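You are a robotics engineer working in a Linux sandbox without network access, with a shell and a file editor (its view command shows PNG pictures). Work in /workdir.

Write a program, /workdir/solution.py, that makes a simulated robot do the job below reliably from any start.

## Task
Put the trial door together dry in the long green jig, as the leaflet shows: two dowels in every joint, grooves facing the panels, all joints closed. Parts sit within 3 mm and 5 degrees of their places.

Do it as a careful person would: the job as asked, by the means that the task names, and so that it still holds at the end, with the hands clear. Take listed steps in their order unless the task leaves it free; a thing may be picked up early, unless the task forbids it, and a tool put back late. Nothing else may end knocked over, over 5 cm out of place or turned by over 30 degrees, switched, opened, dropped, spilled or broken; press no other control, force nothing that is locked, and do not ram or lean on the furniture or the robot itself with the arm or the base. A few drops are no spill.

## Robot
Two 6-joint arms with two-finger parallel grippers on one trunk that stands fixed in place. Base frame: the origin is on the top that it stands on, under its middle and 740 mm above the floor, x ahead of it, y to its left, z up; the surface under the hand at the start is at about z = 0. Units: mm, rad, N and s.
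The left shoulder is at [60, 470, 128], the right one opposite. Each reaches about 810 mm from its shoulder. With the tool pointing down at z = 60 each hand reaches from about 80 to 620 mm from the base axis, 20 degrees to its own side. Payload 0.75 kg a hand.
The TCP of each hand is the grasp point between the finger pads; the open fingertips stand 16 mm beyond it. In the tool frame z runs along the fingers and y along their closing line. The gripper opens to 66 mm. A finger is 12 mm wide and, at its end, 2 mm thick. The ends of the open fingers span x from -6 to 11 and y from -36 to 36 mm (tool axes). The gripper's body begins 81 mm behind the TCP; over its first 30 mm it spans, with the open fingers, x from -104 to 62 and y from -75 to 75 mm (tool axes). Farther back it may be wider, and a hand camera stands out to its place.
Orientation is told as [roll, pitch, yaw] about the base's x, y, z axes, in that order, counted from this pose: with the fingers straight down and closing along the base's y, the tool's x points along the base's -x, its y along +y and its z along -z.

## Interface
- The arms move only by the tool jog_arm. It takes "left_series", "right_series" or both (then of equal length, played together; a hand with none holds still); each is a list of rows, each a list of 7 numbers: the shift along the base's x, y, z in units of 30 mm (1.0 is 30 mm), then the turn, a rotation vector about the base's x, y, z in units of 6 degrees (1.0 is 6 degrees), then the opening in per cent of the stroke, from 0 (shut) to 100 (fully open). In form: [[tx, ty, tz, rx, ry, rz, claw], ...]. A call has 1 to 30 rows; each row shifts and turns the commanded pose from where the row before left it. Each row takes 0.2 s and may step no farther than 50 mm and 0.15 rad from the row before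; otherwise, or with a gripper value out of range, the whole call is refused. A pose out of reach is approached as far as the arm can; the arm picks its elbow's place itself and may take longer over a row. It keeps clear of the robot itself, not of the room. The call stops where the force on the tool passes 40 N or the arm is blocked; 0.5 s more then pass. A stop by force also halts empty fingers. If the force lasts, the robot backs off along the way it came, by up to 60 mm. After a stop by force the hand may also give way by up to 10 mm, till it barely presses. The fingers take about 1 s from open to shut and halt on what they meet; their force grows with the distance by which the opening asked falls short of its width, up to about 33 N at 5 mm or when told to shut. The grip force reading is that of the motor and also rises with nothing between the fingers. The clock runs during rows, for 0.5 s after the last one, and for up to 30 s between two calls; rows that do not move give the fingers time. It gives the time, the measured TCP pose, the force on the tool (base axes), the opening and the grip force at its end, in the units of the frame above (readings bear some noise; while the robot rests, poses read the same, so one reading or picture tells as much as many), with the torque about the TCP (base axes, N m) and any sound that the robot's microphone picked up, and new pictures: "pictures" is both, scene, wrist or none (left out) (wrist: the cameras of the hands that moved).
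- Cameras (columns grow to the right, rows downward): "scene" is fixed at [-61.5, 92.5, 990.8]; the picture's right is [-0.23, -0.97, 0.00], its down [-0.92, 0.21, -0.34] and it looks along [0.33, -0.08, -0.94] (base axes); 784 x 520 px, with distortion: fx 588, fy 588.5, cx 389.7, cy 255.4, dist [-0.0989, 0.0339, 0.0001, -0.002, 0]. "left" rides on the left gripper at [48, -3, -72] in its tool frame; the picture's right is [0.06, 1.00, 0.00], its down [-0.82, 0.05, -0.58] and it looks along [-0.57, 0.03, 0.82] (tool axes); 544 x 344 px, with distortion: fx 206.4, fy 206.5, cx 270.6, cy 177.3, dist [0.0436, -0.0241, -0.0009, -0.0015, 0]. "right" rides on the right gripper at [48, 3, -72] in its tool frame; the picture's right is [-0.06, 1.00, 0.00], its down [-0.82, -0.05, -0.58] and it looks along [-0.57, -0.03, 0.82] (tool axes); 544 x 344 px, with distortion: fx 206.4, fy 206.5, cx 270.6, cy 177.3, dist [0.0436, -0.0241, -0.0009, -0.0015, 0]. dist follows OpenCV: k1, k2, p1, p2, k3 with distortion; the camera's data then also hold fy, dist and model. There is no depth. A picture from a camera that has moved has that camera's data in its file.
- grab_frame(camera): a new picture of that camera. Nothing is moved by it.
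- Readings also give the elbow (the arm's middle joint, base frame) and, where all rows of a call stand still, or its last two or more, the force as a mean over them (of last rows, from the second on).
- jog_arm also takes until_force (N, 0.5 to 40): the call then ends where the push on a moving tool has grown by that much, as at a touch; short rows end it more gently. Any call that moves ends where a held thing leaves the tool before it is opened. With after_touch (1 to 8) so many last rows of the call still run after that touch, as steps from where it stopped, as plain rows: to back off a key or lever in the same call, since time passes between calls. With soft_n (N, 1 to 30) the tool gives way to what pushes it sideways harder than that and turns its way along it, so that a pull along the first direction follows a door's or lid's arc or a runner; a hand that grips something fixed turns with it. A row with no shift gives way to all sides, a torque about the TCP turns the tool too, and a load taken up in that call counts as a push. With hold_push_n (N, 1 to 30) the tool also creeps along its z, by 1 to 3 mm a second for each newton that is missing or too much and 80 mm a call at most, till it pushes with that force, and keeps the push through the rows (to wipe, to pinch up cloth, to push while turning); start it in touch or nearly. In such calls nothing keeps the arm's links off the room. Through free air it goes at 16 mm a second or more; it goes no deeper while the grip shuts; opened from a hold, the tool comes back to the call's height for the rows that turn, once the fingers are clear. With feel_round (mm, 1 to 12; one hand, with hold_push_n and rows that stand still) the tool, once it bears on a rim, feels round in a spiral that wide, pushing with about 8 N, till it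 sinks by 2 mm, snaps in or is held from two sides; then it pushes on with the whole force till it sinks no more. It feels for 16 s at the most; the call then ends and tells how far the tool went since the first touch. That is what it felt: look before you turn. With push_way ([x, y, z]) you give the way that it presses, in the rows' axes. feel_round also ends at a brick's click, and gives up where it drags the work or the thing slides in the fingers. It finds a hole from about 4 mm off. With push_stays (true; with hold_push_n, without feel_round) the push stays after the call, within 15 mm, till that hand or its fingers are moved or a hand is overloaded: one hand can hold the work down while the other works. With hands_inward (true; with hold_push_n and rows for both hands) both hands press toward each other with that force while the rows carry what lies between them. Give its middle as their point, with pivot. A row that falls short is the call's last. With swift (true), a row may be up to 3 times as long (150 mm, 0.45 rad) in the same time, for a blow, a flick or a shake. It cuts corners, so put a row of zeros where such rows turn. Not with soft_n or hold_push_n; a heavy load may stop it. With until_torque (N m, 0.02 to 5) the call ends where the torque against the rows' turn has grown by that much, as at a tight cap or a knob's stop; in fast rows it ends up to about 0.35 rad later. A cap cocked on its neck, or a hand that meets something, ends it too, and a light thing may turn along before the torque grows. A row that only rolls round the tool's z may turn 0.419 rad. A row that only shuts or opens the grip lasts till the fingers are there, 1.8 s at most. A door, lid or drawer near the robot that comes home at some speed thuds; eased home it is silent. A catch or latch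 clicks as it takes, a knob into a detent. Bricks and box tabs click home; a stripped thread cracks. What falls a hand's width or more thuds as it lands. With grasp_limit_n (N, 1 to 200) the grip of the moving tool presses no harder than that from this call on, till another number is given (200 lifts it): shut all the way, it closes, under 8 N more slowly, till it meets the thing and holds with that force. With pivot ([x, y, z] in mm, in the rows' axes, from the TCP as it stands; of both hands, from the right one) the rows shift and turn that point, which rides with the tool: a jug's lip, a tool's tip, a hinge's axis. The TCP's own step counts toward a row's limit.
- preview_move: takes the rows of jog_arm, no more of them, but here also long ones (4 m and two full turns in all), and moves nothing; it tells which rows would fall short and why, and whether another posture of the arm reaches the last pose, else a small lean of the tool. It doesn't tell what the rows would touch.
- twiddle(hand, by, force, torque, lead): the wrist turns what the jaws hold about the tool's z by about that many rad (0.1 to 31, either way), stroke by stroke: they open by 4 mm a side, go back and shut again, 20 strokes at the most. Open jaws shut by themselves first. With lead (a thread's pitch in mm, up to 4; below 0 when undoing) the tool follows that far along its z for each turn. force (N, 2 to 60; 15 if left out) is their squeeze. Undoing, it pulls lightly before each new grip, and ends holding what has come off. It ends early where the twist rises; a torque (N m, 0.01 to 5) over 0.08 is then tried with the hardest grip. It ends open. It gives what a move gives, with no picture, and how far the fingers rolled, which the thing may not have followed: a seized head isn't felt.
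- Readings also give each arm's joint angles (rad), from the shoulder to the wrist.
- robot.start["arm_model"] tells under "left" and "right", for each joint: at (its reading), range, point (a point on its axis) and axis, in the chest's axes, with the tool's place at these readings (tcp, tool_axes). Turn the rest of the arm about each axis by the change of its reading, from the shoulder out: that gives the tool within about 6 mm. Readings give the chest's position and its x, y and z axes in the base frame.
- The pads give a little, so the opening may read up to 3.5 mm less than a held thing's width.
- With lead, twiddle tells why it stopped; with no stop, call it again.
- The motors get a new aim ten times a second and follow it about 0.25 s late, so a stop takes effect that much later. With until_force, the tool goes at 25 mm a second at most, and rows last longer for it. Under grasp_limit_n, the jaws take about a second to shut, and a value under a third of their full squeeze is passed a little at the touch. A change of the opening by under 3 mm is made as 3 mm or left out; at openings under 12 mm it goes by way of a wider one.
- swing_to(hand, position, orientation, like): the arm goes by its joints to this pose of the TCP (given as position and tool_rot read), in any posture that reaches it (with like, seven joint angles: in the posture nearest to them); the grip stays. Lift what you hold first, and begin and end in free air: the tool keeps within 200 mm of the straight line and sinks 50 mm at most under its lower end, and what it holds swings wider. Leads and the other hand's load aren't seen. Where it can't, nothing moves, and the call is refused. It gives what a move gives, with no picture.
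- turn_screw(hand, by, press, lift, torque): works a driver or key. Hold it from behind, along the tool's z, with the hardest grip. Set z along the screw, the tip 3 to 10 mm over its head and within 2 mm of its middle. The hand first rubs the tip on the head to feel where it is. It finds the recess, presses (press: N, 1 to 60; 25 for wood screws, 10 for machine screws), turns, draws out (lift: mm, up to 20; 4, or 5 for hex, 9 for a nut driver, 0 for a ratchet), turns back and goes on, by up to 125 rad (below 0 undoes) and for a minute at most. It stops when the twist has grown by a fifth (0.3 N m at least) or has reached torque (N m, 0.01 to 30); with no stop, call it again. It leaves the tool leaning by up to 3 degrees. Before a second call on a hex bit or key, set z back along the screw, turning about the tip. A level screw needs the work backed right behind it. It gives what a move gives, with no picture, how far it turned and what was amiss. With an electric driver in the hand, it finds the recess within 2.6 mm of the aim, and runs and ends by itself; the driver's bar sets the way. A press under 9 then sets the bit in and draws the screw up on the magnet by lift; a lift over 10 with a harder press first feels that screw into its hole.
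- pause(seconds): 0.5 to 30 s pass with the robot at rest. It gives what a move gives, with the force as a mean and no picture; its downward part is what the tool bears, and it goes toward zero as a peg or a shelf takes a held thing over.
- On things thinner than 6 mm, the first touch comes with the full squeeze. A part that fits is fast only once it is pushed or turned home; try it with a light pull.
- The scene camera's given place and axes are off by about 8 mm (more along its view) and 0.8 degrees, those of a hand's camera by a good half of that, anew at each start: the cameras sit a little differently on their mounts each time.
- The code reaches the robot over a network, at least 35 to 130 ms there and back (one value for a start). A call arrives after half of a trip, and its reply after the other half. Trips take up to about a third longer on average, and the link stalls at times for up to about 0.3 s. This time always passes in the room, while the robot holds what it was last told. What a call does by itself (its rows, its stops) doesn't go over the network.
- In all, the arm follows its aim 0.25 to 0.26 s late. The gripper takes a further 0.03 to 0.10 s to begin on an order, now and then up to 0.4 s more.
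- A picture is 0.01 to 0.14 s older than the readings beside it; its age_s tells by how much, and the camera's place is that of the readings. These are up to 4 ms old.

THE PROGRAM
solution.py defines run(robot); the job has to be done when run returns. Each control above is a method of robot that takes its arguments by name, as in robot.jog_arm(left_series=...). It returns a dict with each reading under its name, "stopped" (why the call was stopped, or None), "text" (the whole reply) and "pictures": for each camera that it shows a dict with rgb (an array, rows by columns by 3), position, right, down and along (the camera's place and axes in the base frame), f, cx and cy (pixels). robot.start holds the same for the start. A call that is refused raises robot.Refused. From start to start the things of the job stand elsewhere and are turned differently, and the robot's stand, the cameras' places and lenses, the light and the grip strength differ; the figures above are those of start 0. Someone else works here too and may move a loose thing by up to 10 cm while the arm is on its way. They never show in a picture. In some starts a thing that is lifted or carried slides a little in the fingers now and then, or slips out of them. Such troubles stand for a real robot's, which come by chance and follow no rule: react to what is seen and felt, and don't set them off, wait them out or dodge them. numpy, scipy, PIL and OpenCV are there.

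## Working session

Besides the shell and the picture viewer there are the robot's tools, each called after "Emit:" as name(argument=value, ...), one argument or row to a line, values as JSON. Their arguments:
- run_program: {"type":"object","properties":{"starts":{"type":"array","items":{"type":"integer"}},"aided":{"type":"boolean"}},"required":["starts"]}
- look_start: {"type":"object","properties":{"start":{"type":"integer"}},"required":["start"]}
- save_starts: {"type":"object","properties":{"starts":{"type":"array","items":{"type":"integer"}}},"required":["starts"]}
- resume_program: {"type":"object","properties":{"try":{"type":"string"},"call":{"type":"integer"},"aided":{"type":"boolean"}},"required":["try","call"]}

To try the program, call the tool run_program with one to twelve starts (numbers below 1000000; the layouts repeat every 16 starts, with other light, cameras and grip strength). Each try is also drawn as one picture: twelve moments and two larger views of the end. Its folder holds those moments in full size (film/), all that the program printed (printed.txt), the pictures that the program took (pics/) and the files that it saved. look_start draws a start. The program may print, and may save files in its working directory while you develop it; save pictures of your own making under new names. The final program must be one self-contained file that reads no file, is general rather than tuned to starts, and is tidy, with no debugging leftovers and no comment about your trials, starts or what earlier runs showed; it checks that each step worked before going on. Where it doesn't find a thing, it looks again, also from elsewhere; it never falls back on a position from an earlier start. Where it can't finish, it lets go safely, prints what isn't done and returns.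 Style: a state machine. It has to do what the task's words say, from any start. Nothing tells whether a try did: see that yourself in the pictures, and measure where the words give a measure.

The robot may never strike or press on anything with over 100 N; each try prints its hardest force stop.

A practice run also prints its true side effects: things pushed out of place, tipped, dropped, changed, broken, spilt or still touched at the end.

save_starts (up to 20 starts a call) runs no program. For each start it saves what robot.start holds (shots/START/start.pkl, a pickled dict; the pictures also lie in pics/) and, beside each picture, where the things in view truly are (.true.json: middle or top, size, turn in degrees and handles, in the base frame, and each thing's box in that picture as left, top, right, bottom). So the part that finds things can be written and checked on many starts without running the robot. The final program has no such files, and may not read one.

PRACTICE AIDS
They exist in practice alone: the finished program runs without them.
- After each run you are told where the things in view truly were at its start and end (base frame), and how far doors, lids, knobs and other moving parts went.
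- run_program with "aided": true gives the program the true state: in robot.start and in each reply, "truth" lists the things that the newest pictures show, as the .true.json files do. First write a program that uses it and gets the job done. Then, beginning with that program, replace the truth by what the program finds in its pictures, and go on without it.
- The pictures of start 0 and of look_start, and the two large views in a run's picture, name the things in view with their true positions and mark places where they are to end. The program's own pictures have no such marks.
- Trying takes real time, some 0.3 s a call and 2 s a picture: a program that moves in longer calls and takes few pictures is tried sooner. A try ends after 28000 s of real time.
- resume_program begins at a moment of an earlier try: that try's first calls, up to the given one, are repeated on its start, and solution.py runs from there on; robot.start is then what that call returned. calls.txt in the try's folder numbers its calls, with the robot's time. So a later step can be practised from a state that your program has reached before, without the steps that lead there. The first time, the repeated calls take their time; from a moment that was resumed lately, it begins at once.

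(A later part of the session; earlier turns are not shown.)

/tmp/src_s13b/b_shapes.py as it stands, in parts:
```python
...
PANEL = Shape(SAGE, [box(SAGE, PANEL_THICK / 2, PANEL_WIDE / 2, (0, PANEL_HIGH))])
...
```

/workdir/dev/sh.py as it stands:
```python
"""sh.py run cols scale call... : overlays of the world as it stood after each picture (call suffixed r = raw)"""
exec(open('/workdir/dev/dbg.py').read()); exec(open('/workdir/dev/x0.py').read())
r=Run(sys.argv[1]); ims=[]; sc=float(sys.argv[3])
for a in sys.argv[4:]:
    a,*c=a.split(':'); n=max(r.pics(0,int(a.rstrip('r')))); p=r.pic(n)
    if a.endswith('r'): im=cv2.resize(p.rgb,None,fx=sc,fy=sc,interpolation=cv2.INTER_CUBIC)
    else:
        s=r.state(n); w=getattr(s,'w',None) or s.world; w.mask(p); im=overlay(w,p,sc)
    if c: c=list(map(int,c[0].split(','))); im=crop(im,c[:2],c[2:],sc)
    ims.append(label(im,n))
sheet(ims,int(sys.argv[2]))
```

```bash
cd /workdir && dev/lq 041_start32 536 905 | grep -v 'wider\|## lift\|TROUBLE lower' | cut -c1-100 | awk '/align/{a=$0; n++; next} {if(a!=""){print a" x"n; a=""; n=0}; print}' | (head -42; echo ...; tail -16)
```

```text
[536] slid blind [-1.27 -3.64 3.75 -3.17 -0.12 0.16] [ 6.77 11.36 2.24]
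[538] slid [-1.67 -0.07 2.98 -2.13 -0.12 0.24] [-2. 5.5] [ 6.77 11.36 2.24]
[541] slid [-2.02 0.24 3.08 0.23 0.14 0.04] [-1.65 -0.37] [ 1.92 5.99 -1.17]
[592] align [-0.19 1.57 5.77 -0.14 0.27 -0.05] x5
[593] lower [ 1.47 2.26 15.91 0.25 0.11 -0.23] [ -5.1 -10.43 9.56]
[594] lower () [ 1.94 1.56 15.25 -0.09 0.33 -0.48] [-4.68 -7.67 6.55]
[595] lower (1.2, 1.2, 0.0) [ 3.68 2.12 14.84 -0.26 0.41 -0.69] [-1.31 -2.05 8.06]
[649] align [ 0.39 2.81 7.73 0.4 -0.26 -0.28] x5
[649] TROUBLE poise the part cannot be brought into line
[649] ## back_off left panel t=1424
[654] held [ -0.97 -48.58 7.57 -15.07 0.3 0.1 ]
[657] align [-0.84 0.3 1.4 0.26 -0.22 -0.11] x1
[659] slid blind [-0.14 -5.09 2.06 -3.58 0.09 -0.12] [ 4.47 6.51 -0.51]
[661] slid [-0.06 -2.05 1.06 -2.58 0.06 -0.12] [0.1 4.71] [ 4.47 6.51 -0.51]
[664] slid [-1.58 -2.08 -1.48 -0.51 0.2 -0.05] [-1.05 -0.75] [ 3.89 5.61 -1. ]
[673] align [ 0.28 0.7 0.88 -0.22 0.31 0.16] x2
[674] lower [ 2.05 1.79 10.41 0.15 0.18 -0.02] [ -5.09 -10.04 5.32]
[675] lower () [ 2.6 1.53 10.19 0.06 0.18 -0.24] [-0.29 -3.78 10.83]
[676] lower (1.2, 1.2, 0.0) [ 3.49 1.85 10.06 -0.04 0.42 -0.45] [-0.83 -3.33 7.89]
[688] align [ 0.52 0.93 1.77 0.48 0.29 -0.01] x1
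[689] lower [ 1.63 2.35 12.73 1.17 0.04 -0.06] [-4.37 -6.37 7.52]
[690] lower () [ 1.52 2.29 12.63 1.13 0.04 -0.07] [-1.78 -2.84 10.48]
[691] lower (1.2, 1.2, 0.0) [ 2.85 2.56 12.63 1.18 -0.08 -0.22] [ 1.25 -1. 8.76]
[700] align [ 0.18 -0.12 0.97 0.08 -0.06 0.08] x1
[701] lower [ 0.48 1.22 11.72 0.64 -0.37 0.07] [-3.57 -5.67 6.33]
[702] lower () [ 0.92 1.05 11.54 0.6 -0.46 0.05] [-0.55 -2.07 9.9 ]
[703] lower (1.2, 1.2, 0.0) [ 2.39 0.79 11.35 0.55 -0.48 -0.16] [ 0.8 -1.66 8.84]
[710] align [ 0.84 1.18 1.25 0.21 0.1 -0.14] x1
[711] lower [ 2.09 1.64 11.92 0.71 -0.02 -0.3 ] [-3.77 -8.15 7.21]
[712] lower () [ 1.96 1.55 11.86 0.66 -0. -0.36] [-3.3 -4.24 8.62]
[713] lower (1.2, 1.2, 0.0) [ 2.3 0.86 11.4 0.48 0.06 -0.57] [-2.04 -5.47 8.61]
[722] align [-0.16 0.19 0.92 -0.04 0.34 0.28] x1
[723] lower [ 1.08 1.21 11.75 0.55 0.03 0.01] [-2.07 -4.58 6.39]
[724] lower () [ 0.89 0.87 11.55 0.45 0.04 -0.01] [-3.18 -3.9 9.24]
[725] lower (1.2, 1.2, 0.0) [ 2.17 1.4 11.63 0.53 0.02 -0.24] [ 0.93 -1.47 10.05]
[739] align [ 1.16 1.14 0.61 -0.02 0.09 -0.06] x2
[740] lower [ 1.29 2.32 11.54 0.59 -0.19 -0.03] [-3.34 -6.3 6.15]
[741] lower () [ 2. 2.16 11.62 0.58 -0.22 -0.09] [-0.82 -2.75 9.32]
[742] lower (1.2, 1.2, 0.0) [ 3.69 2.73 11.49 0.64 -0.4 -0.31] [-2.36 -3.75 8.25]
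[751] align [-0.33 1.73 0.35 -0.16 0.23 -0.04] x1
[752] lower [ 1.79 2.14 10.88 0.32 -0.15 -0.24] [-4.88 -8.75 6.08]
[753] lower () [ 2.25 2.23 10.78 0.31 -0.18 -0.2 ] [-2.57 -3.32 9.36]
...
[854] lower (1.2, 1.2, 0.0) [ 1.24 -0. 6.38 0.47 0.37 0.12] [-1.67 -2.45 7.82]
[861] align [ 0.32 -0.32 0.81 -0.24 0.47 0.21] x1
[862] lower [-0.03 -1.21 5.19 -0.2 0.59 0.17] [-4.59 -6.11 1.61]
[863] lower () [ 0.73 -1.18 5.16 -0.18 0.52 0.08] [-2.98 -3.82 9.19]
[864] lower (1.2, 1.2, 0.0) [ 1.31 -1.32 5.02 -0.25 0.56 -0.05] [-1.53 -2.3 7.1 ]
[868] ## back_off left panel t=1779
[873] held [ -0.68 -35.25 4.68 -10.46 0.21 0.19]
[879] align [-0.38 -0.84 -0.17 -0.28 0.53 -0.09] x1
[881] slid blind [ 0.19 -5.45 3.5 -3.57 0.09 0. ] [5.13 8.25 0.78]
[883] slid [ 0.57 0.22 1.4 -1.65 0.07 -0.05] [0.76 4.53] [5.13 8.25 0.78]
[886] slid [-1.4 -2.21 -1.08 -0.43 0.15 0.12] [-1. -1.09] [-0.16 1.31 -3.65]
[893] align [ 0.43 -0.21 -0.01 -0.37 0.32 0.05] x2
[894] lower [-1.45 -1.12 0.68 -0.7 0.54 0.16] [-3.79 -5.44 -0.72]
[895] lower () [-0.78 -0.49 0.81 -0.61 0.6 -0. ] [-4.86 -8.46 5.36]
[898] seen [-0.97 -0.71 -0.41 -0.65 0.66 -0.04]
[902] RESULT left panel [ 1.07 0.09 -0.36 -0.23 0.32 -0.16] 0.89 1.2
```

```bash
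cd /workdir && f(){ echo "=== $1"; dev/lq 041_start$1 $2 $3 | grep -v 'wider\|## lift' | cut -c1-100 | awk '/align/{a=$0; n++; next} {if(a!=""){print a" x"n; a=""; n=0}; print}'; }; f 35 478 590; f 33 537 556; f 34 428 515; f 39 390 421
```

```text
=== 35
[478] slid [-0.19 -0.54 0.68 -2.41 0.2 -0.1 ] [0.34 5.76] [-6.07 12.26 -6.3 ]
[481] slid [-0.67 0.58 -4.71 0.65 0.25 -0.03] [-0.03 -1.12] [-2.28 3.99 -5. ]
[517] align [-0.85 2.52 -0. 0.98 0.07 -0.17] x5
[517] TROUBLE poise the part cannot be brought into line
[517] ## back_off muntin t=1174
[522] held [-0.35 6.87 -0.85 2.67 0.14 -0.15]
[546] align [ 0.07 -2.39 1.05 -0.75 -0.02 -0.16] x5
[548] slid blind [-1.18 -3.82 -0.11 -3.04 0.11 -0.09] [-3.64 5.82 -3.72]
[550] slid [-0.71 -4.27 0.17 -3.22 0.05 -0.03] [-0.57 4.15] [-3.64 5.82 -3.72]
[553] slid [ 0.34 -5.61 -1.96 -1.43 0.02 -0.06] [ 0.4 -1.86] [-0.77 1.69 -1.53]
[575] align [ 0.59 0.26 -0.34 -0.11 0.28 0.74] x3
[576] lower [ 0.14 0.17 18.71 -0.1 0.36 0.73] [-6.97 11.97 -3.85]
[577] lower () [ 0.23 -0.19 16.17 -0.02 0.49 0.8 ] [-3.87 6.22 2.84]
[578] pushed [-1.91 5.57 15.89 0.32 -0.07 -0.21] [-2.1 4.65] [-4.43 7.28 -7.54]
[581] seen [-1.05 -0.69 16.51 -1.5 -0.27 -0.14]
[586] RESULT muntin [-2.71 -0.8 15.81 0.24 -0.8 -0.11] 0.76 -2.5
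=== 33
[537] slid [ 2.21 -0.36 -1.05 2.36 -0.25 -0.08] [ 1.56 -6.53] [ 0.25 -2.37 2.08]
[540] slid [ 1.33 -1.29 -2.78 -0.36 0.01 0.1 ] [ 1.35 -0.34] [1.81 0.81 4.74]
[545] align [ 1.05 -0.55 -0.04 0.05 0.13 -0.13] x1
[546] lower [ 1.55 0.22 7.59 0.43 -0.12 -0.21] [0.76 0.2 7.6 ]
[547] lower () [ 1.41 -0.94 3.31 0.02 0.06 -0.27] [-2.62 -4.34 2.57]
[548] lower (1.2, 1.2, 0.0) [ 3.01 -0.26 -0.53 -0.06 0.09 -0.36] [ 3.3 3.29 13.05]
[551] seen [ 2.93 0.01 -0.07 -0.06 0.1 -0.35]
[555] RESULT right panel [-3.98 -3.7 -3.46 0.21 -1.18 -0.04] 0.75 -3.7
=== 34
[428] slid [-0.01 1.28 -0.24 -1.99 -0.13 0.01] [-0.35 6.48] [ 6.91 12.13 5.45]
[431] slid [-1.68 -1.58 0.43 -0.79 0.04 0.37] [-1.58 0.49] [ 1.9 4.78 -0.74]
[436] align [-0.31 0.51 0.2 -0.48 -0.24 -0.07] x1
[437] lower [-0.72 0.69 3.67 -0.55 -0.2 -0. ] [-2.6 -3.94 0.97]
[438] lower () [-0.21 1.93 1.83 -0.55 -0.2 0.01] [0.33 0.25 6.25]
[441] seen [-0.23 0.22 2.29 -1.03 -0.25 0. ]
[445] RESULT right panel [-1.42 3.44 2.4 -0.99 -0.4 -0.07] 0.76 -1.7
[445] TROUBLE check the part is not home
[445] ## regrip right panel t=1046
[503] align [-0.03 -0.55 -3.81 -0.84 0.31 0.15] x5
[504] lower [ 0.78 0.09 2.01 -0.6 0.29 0.17] [-6.03 -9.22 -4.94]
[505] lower () [ 0.78 -0.28 0.86 -0.72 0.4 0.08] [-2.58 -3.47 4.5 ]
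[508] seen [ 1.14 -0.37 1.74 -0.69 0.27 0.13]
[512] RESULT right panel [ 2.26 2.05 0.58 -0.66 0.68 0.08] 0.78 1.9
=== 39
[390] slid [ 1.15 -0.06 1.78 2.64 -0.08 -0.26] [ 0.93 -6.97] [-3.4 -8.08 -1.44]
[393] slid [-0.79 3.42 -5.41 0.83 0.07 0.25] [-0.59 1.24] [ -7.13 -13.91 -7.79]
[397] align [-0.35 1.83 0.17 0.25 0.26 -0.04] x1
[398] lower [ 0.51 2.07 7.68 0.63 0.18 -0.1 ] [-2.38 -4.29 1.34]
[399] lower () [ 0.3 1.03 2.42 0.27 0.36 -0.13] [-2.36 -4.32 3.78]
[400] pushed [-0.39 -2.97 5.68 -0.09 -0.32 0.23] [-1.34 -2.72] [-1.62 -3.06 -3.38]
[403] seen [-0.63 -1. 5.64 0.17 -0.51 0.4 ]
[403] TROUBLE push the part does not enter
[410] align [-0.41 -0.42 0. 0.13 0.13 0.14] x1
[411] lower [ 0.46 -0.44 2.52 0.07 0.15 0.07] [-0.62 -1.52 1.91]
[412] lower () [ 1.41 -0.24 2.37 0.16 0.23 -0. ] [-4.48 -8.13 5.31]
[413] pushed [-1.08 -0.82 2.43 0.03 -0.15 0.09] [-1.52 -0.91] [-0.98 -2.08 -3.67]
[416] seen [-0.52 -0.53 2.6 0.07 -0.28 0.14]
[420] RESULT left panel [-0.4 -0.33 -0.06 0.03 -0.09 0.08] 0.87 -0.6
```

```bash
cd /workdir && python3 dev/sh.py 041_start35 3 1.0 480r 516r 521r 545r 552r 604r; grep -h 'look \[' runs/041_start35/log.txt | awk -F'[][]' '$2>470 && $2<640' | sed 's/  */ /g' | tr '\n' ' '
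```

```text
[473] look [0.87 0.75 0.77 0.87 0.86 0.96] [478] look [0.86 0.73 0.75 0.82 0.57 0.95] [481] look [0.86 0.68 0.73 0.16 0.12 0.92] [488] look [0.83 0.69 0.63 0. 0.69 0.95] [497] look [0.84 0.76 0.76 0.21 0.71 0.9 ] [505] look [0.87 0.74 0.7 0.74 0.88 0.96] [512] look [0.85 0.78 0.78 0.83 0.9 0.91] [517] look [0.85 0.77 0.56 0.11 0.5 0.71] [522] look [0.8 0.79 0.87 0.86 0.85 0.51] [527] look [0.81 0.79 0.63 0.91 0.84 0.46] [531] look [0.81 0.79 0.66 0.68 0.94 0.51] [535] look [0.8 0.74 0.66 0.78 0.81 0.47] [541] look [0.86 0.79 0.67 0.84 0.81 0.5 ] [546] look [0.83 0.81 0.71 0.84 0.92 0.58] [550] look [0.85 0.75 0.49 0.74 0.77 0.47] [553] look [0.79 0.77 0.56 0.89 0.74 0.52] [563] look [0.82 0.75 0.6 0.88 0.72 0.48] [572] look [0.81 0.8 0.64 0.86 0.67 0.53] [575] look [0.83 0.77 0.5 0.82 0.88 0.57] [581] look [0.82 0.78 0.45 0.79 0.81 0.63] [586] look [0.82 0.77 0.35 0.92 0.9 0.41] [605] look [0.76 0.75 0.19 0. 0. 0.51] [618] look [0.84 0.78 0.2 0. 0. 0.48] [630] look [0.83 0.78 0.3 0. 0. 0.5 ] [634] look [0. 0.] 
```

View /workdir/pics/a.png

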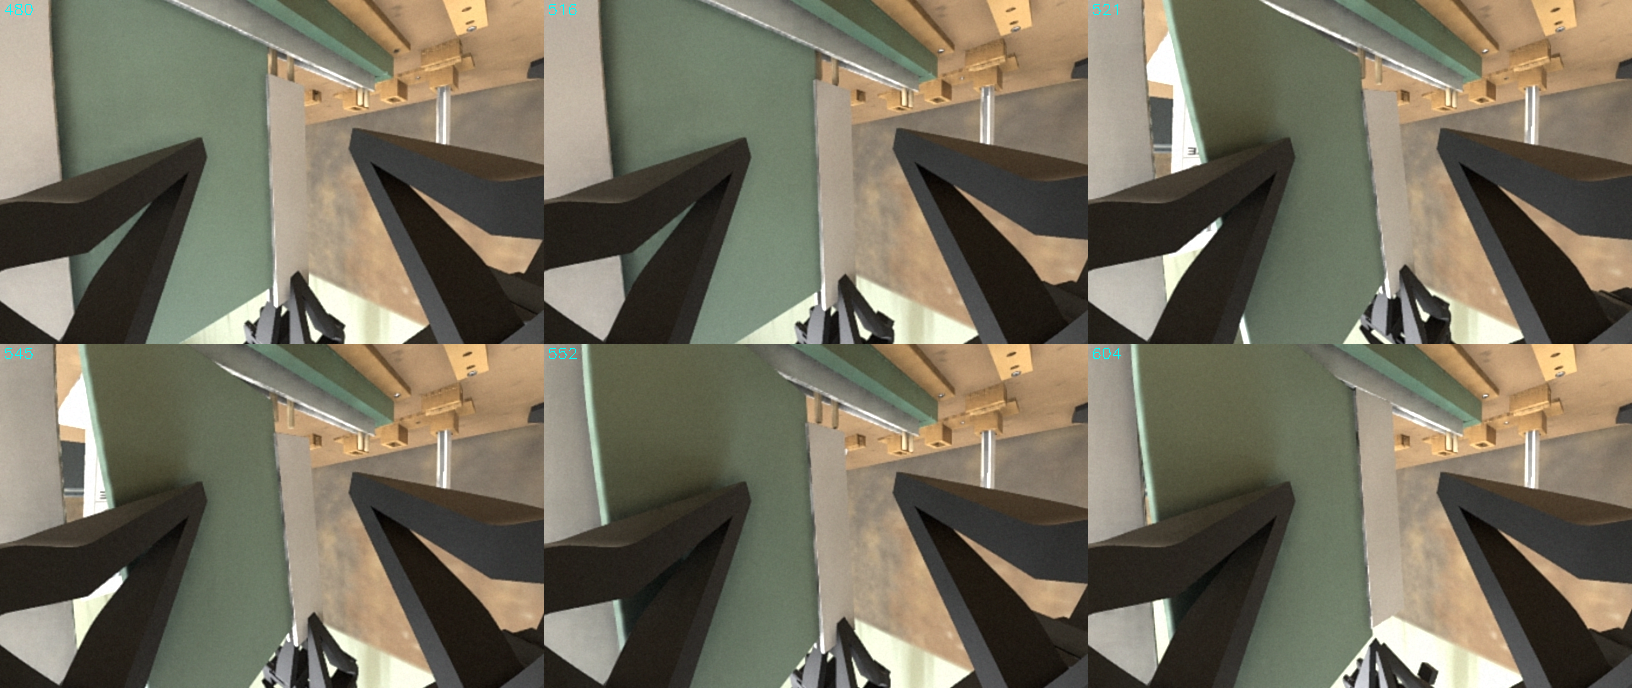

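```bash
cd /workdir
for s in 32 33 34 35 36 37 39 40 44 47; do dev/lq 041_start$s 40 110 | grep -m8 'lower\|pushed\|seen' | awk '/seen/{print; exit} /pushed/{print} /lower \(/{print}' | cut -c1-90; done; dev/lq 041_start40 850 2000 | grep 'press.*l \[.* r \[' | head -8
```

```text
[50] lower () [ 0.71 1.24 14.56 0.99 -0.2 0.06] [ 1.48 -3.9 3.48]
[51] pushed [ 0.31 0.52 10.72 -0.08 -0.14 -0.03] [0.23 0.57] [ 3.87 -8.98 1.43]
[52] pushed [ 0.55 1.89 0.52 0.75 0.12 -0.01] [0.61 1.48] [ 2. -3.61 8.28]
[55] seen [-0. 0.75 -0.12 -0.09 0.21 0.01]
[84] lower () [-0.36 1.68 13.11 0.82 0.54 -0.11] [ 0.24 -1.26 1.1 ]
[85] pushed [-0.83 1.76 3.38 0.48 -0. -0.04] [-0.83 1.48] [ 2.86 -3.71 -3.81]
[86] pushed [-0.22 0.85 -0.45 0.16 0.17 0.02] [-0.13 0.76] [-1.54 1.2 13.21]
[89] seen [ 0.31 1.07 0.08 -0.17 0.13 0.05]
[54] lower () [ 0.25 1.49 13.58 1.06 0.05 0.07] [ 0.74 -2.34 2.68]
[55] pushed [-0.08 1.61 3.51 0.31 0.18 0.01] [0.02 1.44] [ 5.37 -11.16 -2.73]
[56] pushed [ 0.47 1.08 -0.32 0.11 0.09 0.06] [0.52 1.02] [ 2.09 -2.65 16.17]
[59] seen [ 0.06 0.43 -0.25 -0.1 0.18 0.03]
[50] lower () [-0.86 1.09 14.91 0.33 -0.15 -0.02] [-0.24 0.2 2.26]
[51] pushed [-1.06 2.13 0.29 0.92 0.56 -0.05] [-0.73 1.59] [-2.19 2.75 -0.55]
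[54] seen [-0.42 1.44 2.33 -0.17 0.51 0.02]
[55] lower () [-0.45 1.41 15.28 1.01 0.36 0.08] [ 1.93 -4.37 3.33]
[56] pushed [-0.76 -0.07 6.02 0.12 0.13 -0.03] [-0.67 -0.14] [ 4.85 -10.64 -2.45]
[57] pushed [-0.44 1.04 -0.25 0.35 0.31 -0. ] [-0.26 0.83] [ 2.98 -6.82 16.86]
[60] seen [ 0. 0.56 -0.33 -0.07 0.34 0.04]
[58] lower () [-0.02 1.09 14.69 0.85 -0.02 0.01] [ 1.38 -2.27 1.88]
[59] pushed [-0.27 1.24 7.18 0.07 0.04 -0.04] [-0.25 1.19] [ 3.93 -7.49 -2.19]
[60] pushed [-0.56 1.8 0.13 0.35 0.15 0.13] [-0.47 1.58] [-0.53 2.63 11.79]
[63] seen [-0.22 0.98 -0.09 -0.02 -0.04 0.17]
[53] lower () [-0.36 0.87 13.04 0.96 1.02 -0.02] [-0.41 -0.93 2.47]
[54] pushed [-0.06 -0.37 6.56 -0.1 -0.11 0.09] [-0.12 -0.31] [ 6.34 -10.24 -2.24]
[55] pushed [-0.04 1.13 0.19 0.26 0.24 0.11] [0.1 0.98] [ 2.78 -5.74 14.03]
[58] seen [-0.19 0.78 -0.25 -0.11 0.16 0.06]
[50] lower () [-0.24 1.51 12.65 0.96 0.42 -0. ] [ 1.57 -3.24 3.56]
[51] pushed [-0.29 0.68 7.8 -0.12 0.09 -0.03] [-0.23 0.75] [ 2. -5.13 -2.77]
[52] pushed [-0.33 1.61 -0.06 0.44 0.21 0.04] [-0.21 1.36] [ 0.9 -0.89 9.34]
[55] seen [-0.08 1.04 -0. -0.06 0.01 0.06]
[52] lower () [-0.41 1.35 14.06 0.99 0.77 0.07] [ 0.8 -2.04 2.93]
[53] pushed [-0.03 -0.69 9.48 -0.33 -0.26 -0.03] [-0.18 -0.5 ] [ 7.54 -13.06 2.72]
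[54] pushed [ 0.57 -0.14 -0.08 0.17 0.23 0.16] [ 0.7 -0.24] [-0.83 -0.17 8.99]
[57] seen [ 0.06 -0.41 -0.53 -0.19 0.22 0.1 ]
[49] lower () [-0.76 1.26 12.55 0.85 0.7 -0.16] [-2.27 1.8 1.09]
[50] pushed [-0.63 0.5 5.38 0.11 -0.11 -0.05] [-0.7 0.42] [ 1.43 -3.35 -3.98]
[51] pushed [-0.23 1.71 -0.34 0.4 0.05 -0.06] [-0.2 1.46] [-3.64 5.76 7.38]
[54] seen [-0.36 1.1 0.02 -0.05 0.2 -0.05]
[923] press 10 [0. 1.6] l [ 0.33 -0.16 7.31] [ 1. -1. 6.] r [ 0.04 -0.17 7.14] [-1. -2. 8.]
[926] press 14 [0. 1.6] l [-0.2 -0.13 4.46] [ 1. -2. 14.] r [-0.14 -0.16 3.7 ] [ 1. 0. 12.]
[929] press 18 [0. 1.6] l [-0.61 -0.22 2.98] [-0. -1. 17.] r [-0.15 -0.12 1.6 ] [-4. -6. 13.]
[932] press 21 [0. 1.6] l [0. 0.41 2.14] [-0. 0. 18.] r [-0. 0.09 1.69] [ 2. 0. 24.]
[935] press 24 [0. 1.6] l [-0.08 0.33 2.04] [ 0. -3. 27.] r [-0.43 0. 1.93] [-2. -2. 23.]
[938] press 27 [0. 1.6] l [0.17 0.01 1.98] [ 5. -5. 33.] r [-0.66 -0.02 1.68] [-2. -3. 24.]
[941] press 27 [0. 1.6] l [0.22 0.46 2.1 ] [ 0. -3. 28.] r [ 0.39 -0.16 1.55] [-1. -2. 26.]
```

```bash
cd /workdir && cat dev/ed.py dev/go.py dev/go2.py dev/go3.py dev/mk.py dev/rec.py; cat dev/t_plan.py
```

```text
def sub(f,a,b):
    f='/workdir/src/'+f; s=open(f).read(); assert s.count(a)==1,(f,a,s.count(a)); open(f,'w').write(s.replace(a,b))
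def between(f,a,b,new):
    """replace from the start of a up to the start of b"""
    f='/workdir/src/'+f; s=open(f).read(); assert s.count(a)==1,(f,a,s.count(a)); i=s.index(a); j=s.index(b,i+1) if b else len(s); open(f,'w').write(s[:i]+new+s[j:])
@recorded
def run(robot):
    if 'RESUME' in globals():
        job=resume(robot)
        if 'time_s' in robot.start: job.rig.take(robot.start)
    else: job=Job(robot)
    try: job.run()
    finally:
        print('state',job.state,job.piece and job.piece.name,'done',len(job.done))
CAP=1500
@recorded
def run(robot):
    job=resume(robot)
    if 'time_s' in robot.start: job.rig.take(robot.start)
    job.todo=[p for p in job.todo if p not in job.done]
    for p in job.todo+job.done:
        if p.name.startswith('dowel in'): p.seat[2,3]=159; p.entry=21
    job.todo[-1].entry=14
    try: job.run()
    finally:
        print('state',job.state,job.piece and job.piece.name,'done',len(job.done))
CAP=1500
@recorded
def run(robot):
    job=resume(robot)
    if 'time_s' in robot.start: job.rig.take(robot.start)
    PATIENCE['press']=2; PATIENCE['regrip']=0; PATIENCE['straighten']=0
    try: job.run()
    finally:
        print('state',job.state,job.piece and job.piece.name,'done',len(job.done))
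"""mk.py script [try call]: builds solution.py from src, the recorder and a dev script."""
import sys,glob,pickle,base64
s=''.join(open(f).read() for f in sorted(glob.glob('/workdir/src/[a-z]_*.py')))
if len(sys.argv)>1:
    s+=open('/workdir/dev/rec.py').read()+open(sys.argv[1]).read()
if len(sys.argv)>2:
    ck=pickle.loads(b''.join(open(f,'rb').read() for f in sorted(glob.glob(f'/workdir/runs/{sys.argv[2]}/ck.*'))))[1]; n=int(sys.argv[3])
    s+='\nRESUME=(%d,%r)\n'%(n,base64.b64encode(ck[n]))
open('/workdir/solution.py','w').write(s); compile(s,'solution','exec')


import pickle, time, traceback, io, base64, zlib
np.set_printoptions(precision=2,suppress=True,linewidth=200)
_LOG=open('log.txt','w')
_REC=[]
_BASE=[0]
_T0=[0]; CAP=6000
def ncall(): return _BASE[0]+len(_REC)-1
def log(*a): print('[%d]'%ncall(),*a,file=_LOG,flush=True)
def fmt(T): return '%s %s'%(np.round(T[:3,3],1),np.round(Rotation.from_matrix(T[:3,:3]).as_euler('xyz',degrees=True),2))
def fd(d): return np.round(np.r_[d[:3],d[3:]/DEG],2)
def extra(t): return [l for l in t.split('\n') if not l.startswith(('left_','right_','chest','time_s')) and 'joints allow' not in l]
class Recorder:
    def __init__(s,robot): s._r=robot; s.start=robot.start; s.Refused=robot.Refused; _REC.append(('start',{},robot.start))
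    def __getattr__(s,n):
        def f(**k):
            if len(_REC)<3: _T0[0]=time.time()
            if time.time()-_T0[0]>CAP: raise SystemError('real time is up')
            r=getattr(s._r,n)(**k); _REC.append((n,k,r))
            if r.get('stopped'): log('STOP',r['stopped'][:150])
            return r
        return f
class _P(pickle.Pickler):
    def persistent_id(s,o):
        if isinstance(o,Recorder): return 'ROBOT'
        if isinstance(o,Shape) or (isinstance(o,type) and o.__module__==Shape.__module__):
            return next(k for k,v in globals().items() if v is o)
def dumps(o):
    b=io.BytesIO(); _P(b).dump(o); return zlib.compress(b.getvalue(),1)
_CK={}
def save(o,name=''):
    _CK[ncall()]=dumps(o); log('CHECKPOINT',name)
def resume(robot):
    class U(pickle.Unpickler):
        def persistent_load(s,k): return robot if k=='ROBOT' else globals()[k]
    _BASE[0]=RESUME[0]
    return U(io.BytesIO(zlib.decompress(base64.b64decode(RESUME[1])))).load()
def _pack():
    out=[]
    for n,k,r in _REC:
        r=dict(r); r['pictures']={c:dict(p,rgb=cv2.imencode('.png',np.ascontiguousarray(p['rgb']))[1]) for c,p in (r.get('pictures') or {}).items()}
        out.append((n,k,r))
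    for name,o in (('rec',out),('ck',(_BASE[0],_CK))):
        b=pickle.dumps(o)
        for i in range(0,len(b),30000000): open('%s.%02d'%(name,i//30000000),'wb').write(b[i:i+30000000])
def recorded(main):
    def run(robot):
        t0=time.time()
        try: main(Recorder(robot))
        except Exception: log(traceback.format_exc()); print(traceback.format_exc()[-300:])
        log('real',time.time()-t0); _pack()
    return run
PEEK=False
def peek(job):
    if PEEK and job.piece.support.shape is not LOWER_RAIL or job.piece.shape is UPPER_RAIL:
        for h in (OTHER[job.hand],job.hand): job.rig.robot.grab_frame(camera=h)
        save(job)
"""t_plan.py x y [first piece]: kinematic dry run of the whole job, with no vision"""
exec(open('/workdir/dev/dbg.py').read())
LAST={}
def log(*a):
    if a[0].strip() in ('grip','watch'): LAST[a[0].strip()+' '+a[1]]=' '.join(map(str,a[2:]))
    if a[0].strip()=='touch': LAST['touch '+a[1]]=str(a[2])
def save(*a): pass
peek=save
class Fake:
    Refused=KeyError
    def __init__(s):
        s.T=dict(HOME); s.open={h:66. for h in SIDE}; s.t=0; s.job=None
        d=pickle.load(open('/workdir/shots/0/start.pkl','rb')); s.start=d
    def reply(s):
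        r=dict(time_s=s.t,stopped=None,text='')
        for h in SIDE:
            T=s.T[h]; r[h+'_position']=T[:3,3]; r[h+'_tool_rot']=Rotation.from_matrix(T[:3,:3]@TOOL_DOWN).as_euler('xyz')
            r[h+'_joint angles']=np.insert(inverse(h,T),2,0); r[h+'_ft_force']=np.zeros(3); r[h+'_gripper_force']=0
            j=s.job; w=s.open[h]
            if j and j.part and (j.state in('grasp','straighten','clasp') or j.part.bearer==h): w=max(w,j.part.shape.size[0]-1)
            r[h+'_grip_width']=w
        return r
    def jog_arm(s,**k):
        for h in SIDE:
            for row in k.get(h+'_series',[]):
                assert norm(row[:3])*30<50 and norm(row[3:6])*6*DEG<0.15,row
                s.T[h]=pose(s.T[h][:3,3]+np.array(row[:3])*30,rot(np.array(row[3:6])*6*DEG)@s.T[h][:3,:3]); s.open[h]=row[6]*.66; s.t+=.2
        s.t+=.5
        if 'hold_push_n' in k: s.T[s.job.hand]=raised(s.T[s.job.hand],-s.job.height())
        return s.reply()
    def swing_to(s,hand,position,orientation,like):
        s.T[hand]=pose(position,Rotation.from_euler('xyz',orientation).as_matrix()@TOOL_DOWN); return s.reply()
Arm.lead=lambda s,q,w:np.zeros(6); Job.look=lambda *a,**k:[]; track=lambda *a,**k:1.0
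_sw=Rig.stroke
def stroke(s,h,path,point,sway=(),force=0,**k):
    j=s.robot.job
    if force and j.state!='lower' and (j.state=='press' or j.piece.shape not in (DOWEL,UPPER_RAIL)): path=s.line(h,[raised(s.world.tool(h),-j.height()*(.3 if j.piece.shape in UPRIGHTS else 1) if j.state!='press' else apply(j.seat(),j.piece.shape.size[2]*Z)[2]-apply(s.world.tool(h),point)[2])])
    return _sw(s,h,path,point,sway)
Rig.stroke=stroke
def build(x,y,first,rail=None):
    f=Fake(); j=Job(f); f.job=j; w=j.world; j.rig.take(f.reply()); [j.rig.relax(h) for h in SIDE]; J=pose((x,y,0)); Q=turn(Z*np.pi/2)
    add=lambda s,p,R=np.eye(4):w.add(s,J@pose(p)@R,UNSURE)
    j.jig=add(JIG,(0,0,0)); j.rack=add(RACK,(-100,0,0)); add(LOWER_RAIL,*(rail or((46,248,6),Q))); add(UPPER_RAIL,(46,-248,6),Q)
    add(STILE,(-55,336,6),HALF_TURN); add(MUNTIN,(20,336,6)); add(STILE,(95,336,6)); add(PANEL,(30,-317,6),Q); add(PANEL,(30,-374,6),Q)
    for yy,*_ in FULL_RACK.pegs: w.add(DOWEL,pose((0,yy,RACK_FLOOR)),UNSURE,j.rack)
    jig=Piece('jig',JIG,None,None,np.eye(4)); jig.body=j.jig; j.todo=leaflet(jig,first); j.state='choose'
    return f,j
if __name__=='__main__':
  f,j=build(float(sys.argv[1]),float(sys.argv[2]),sys.argv[3]); t0=time.time()
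  while j.state:
    st=j.state; j.visits[st]+=1
    try: j.state=getattr(j,st)()
    except Trouble as e: print('TROUBLE',st,j.piece.name,e,LAST); raise
    if st=='check': print('%-28s t=%4.0f cpu=%3.0f'%(j.piece.name,f.t,time.time()-t0),'; '.join(k+' '+v for k,v in LAST.items()),flush=True); LAST.clear()
```

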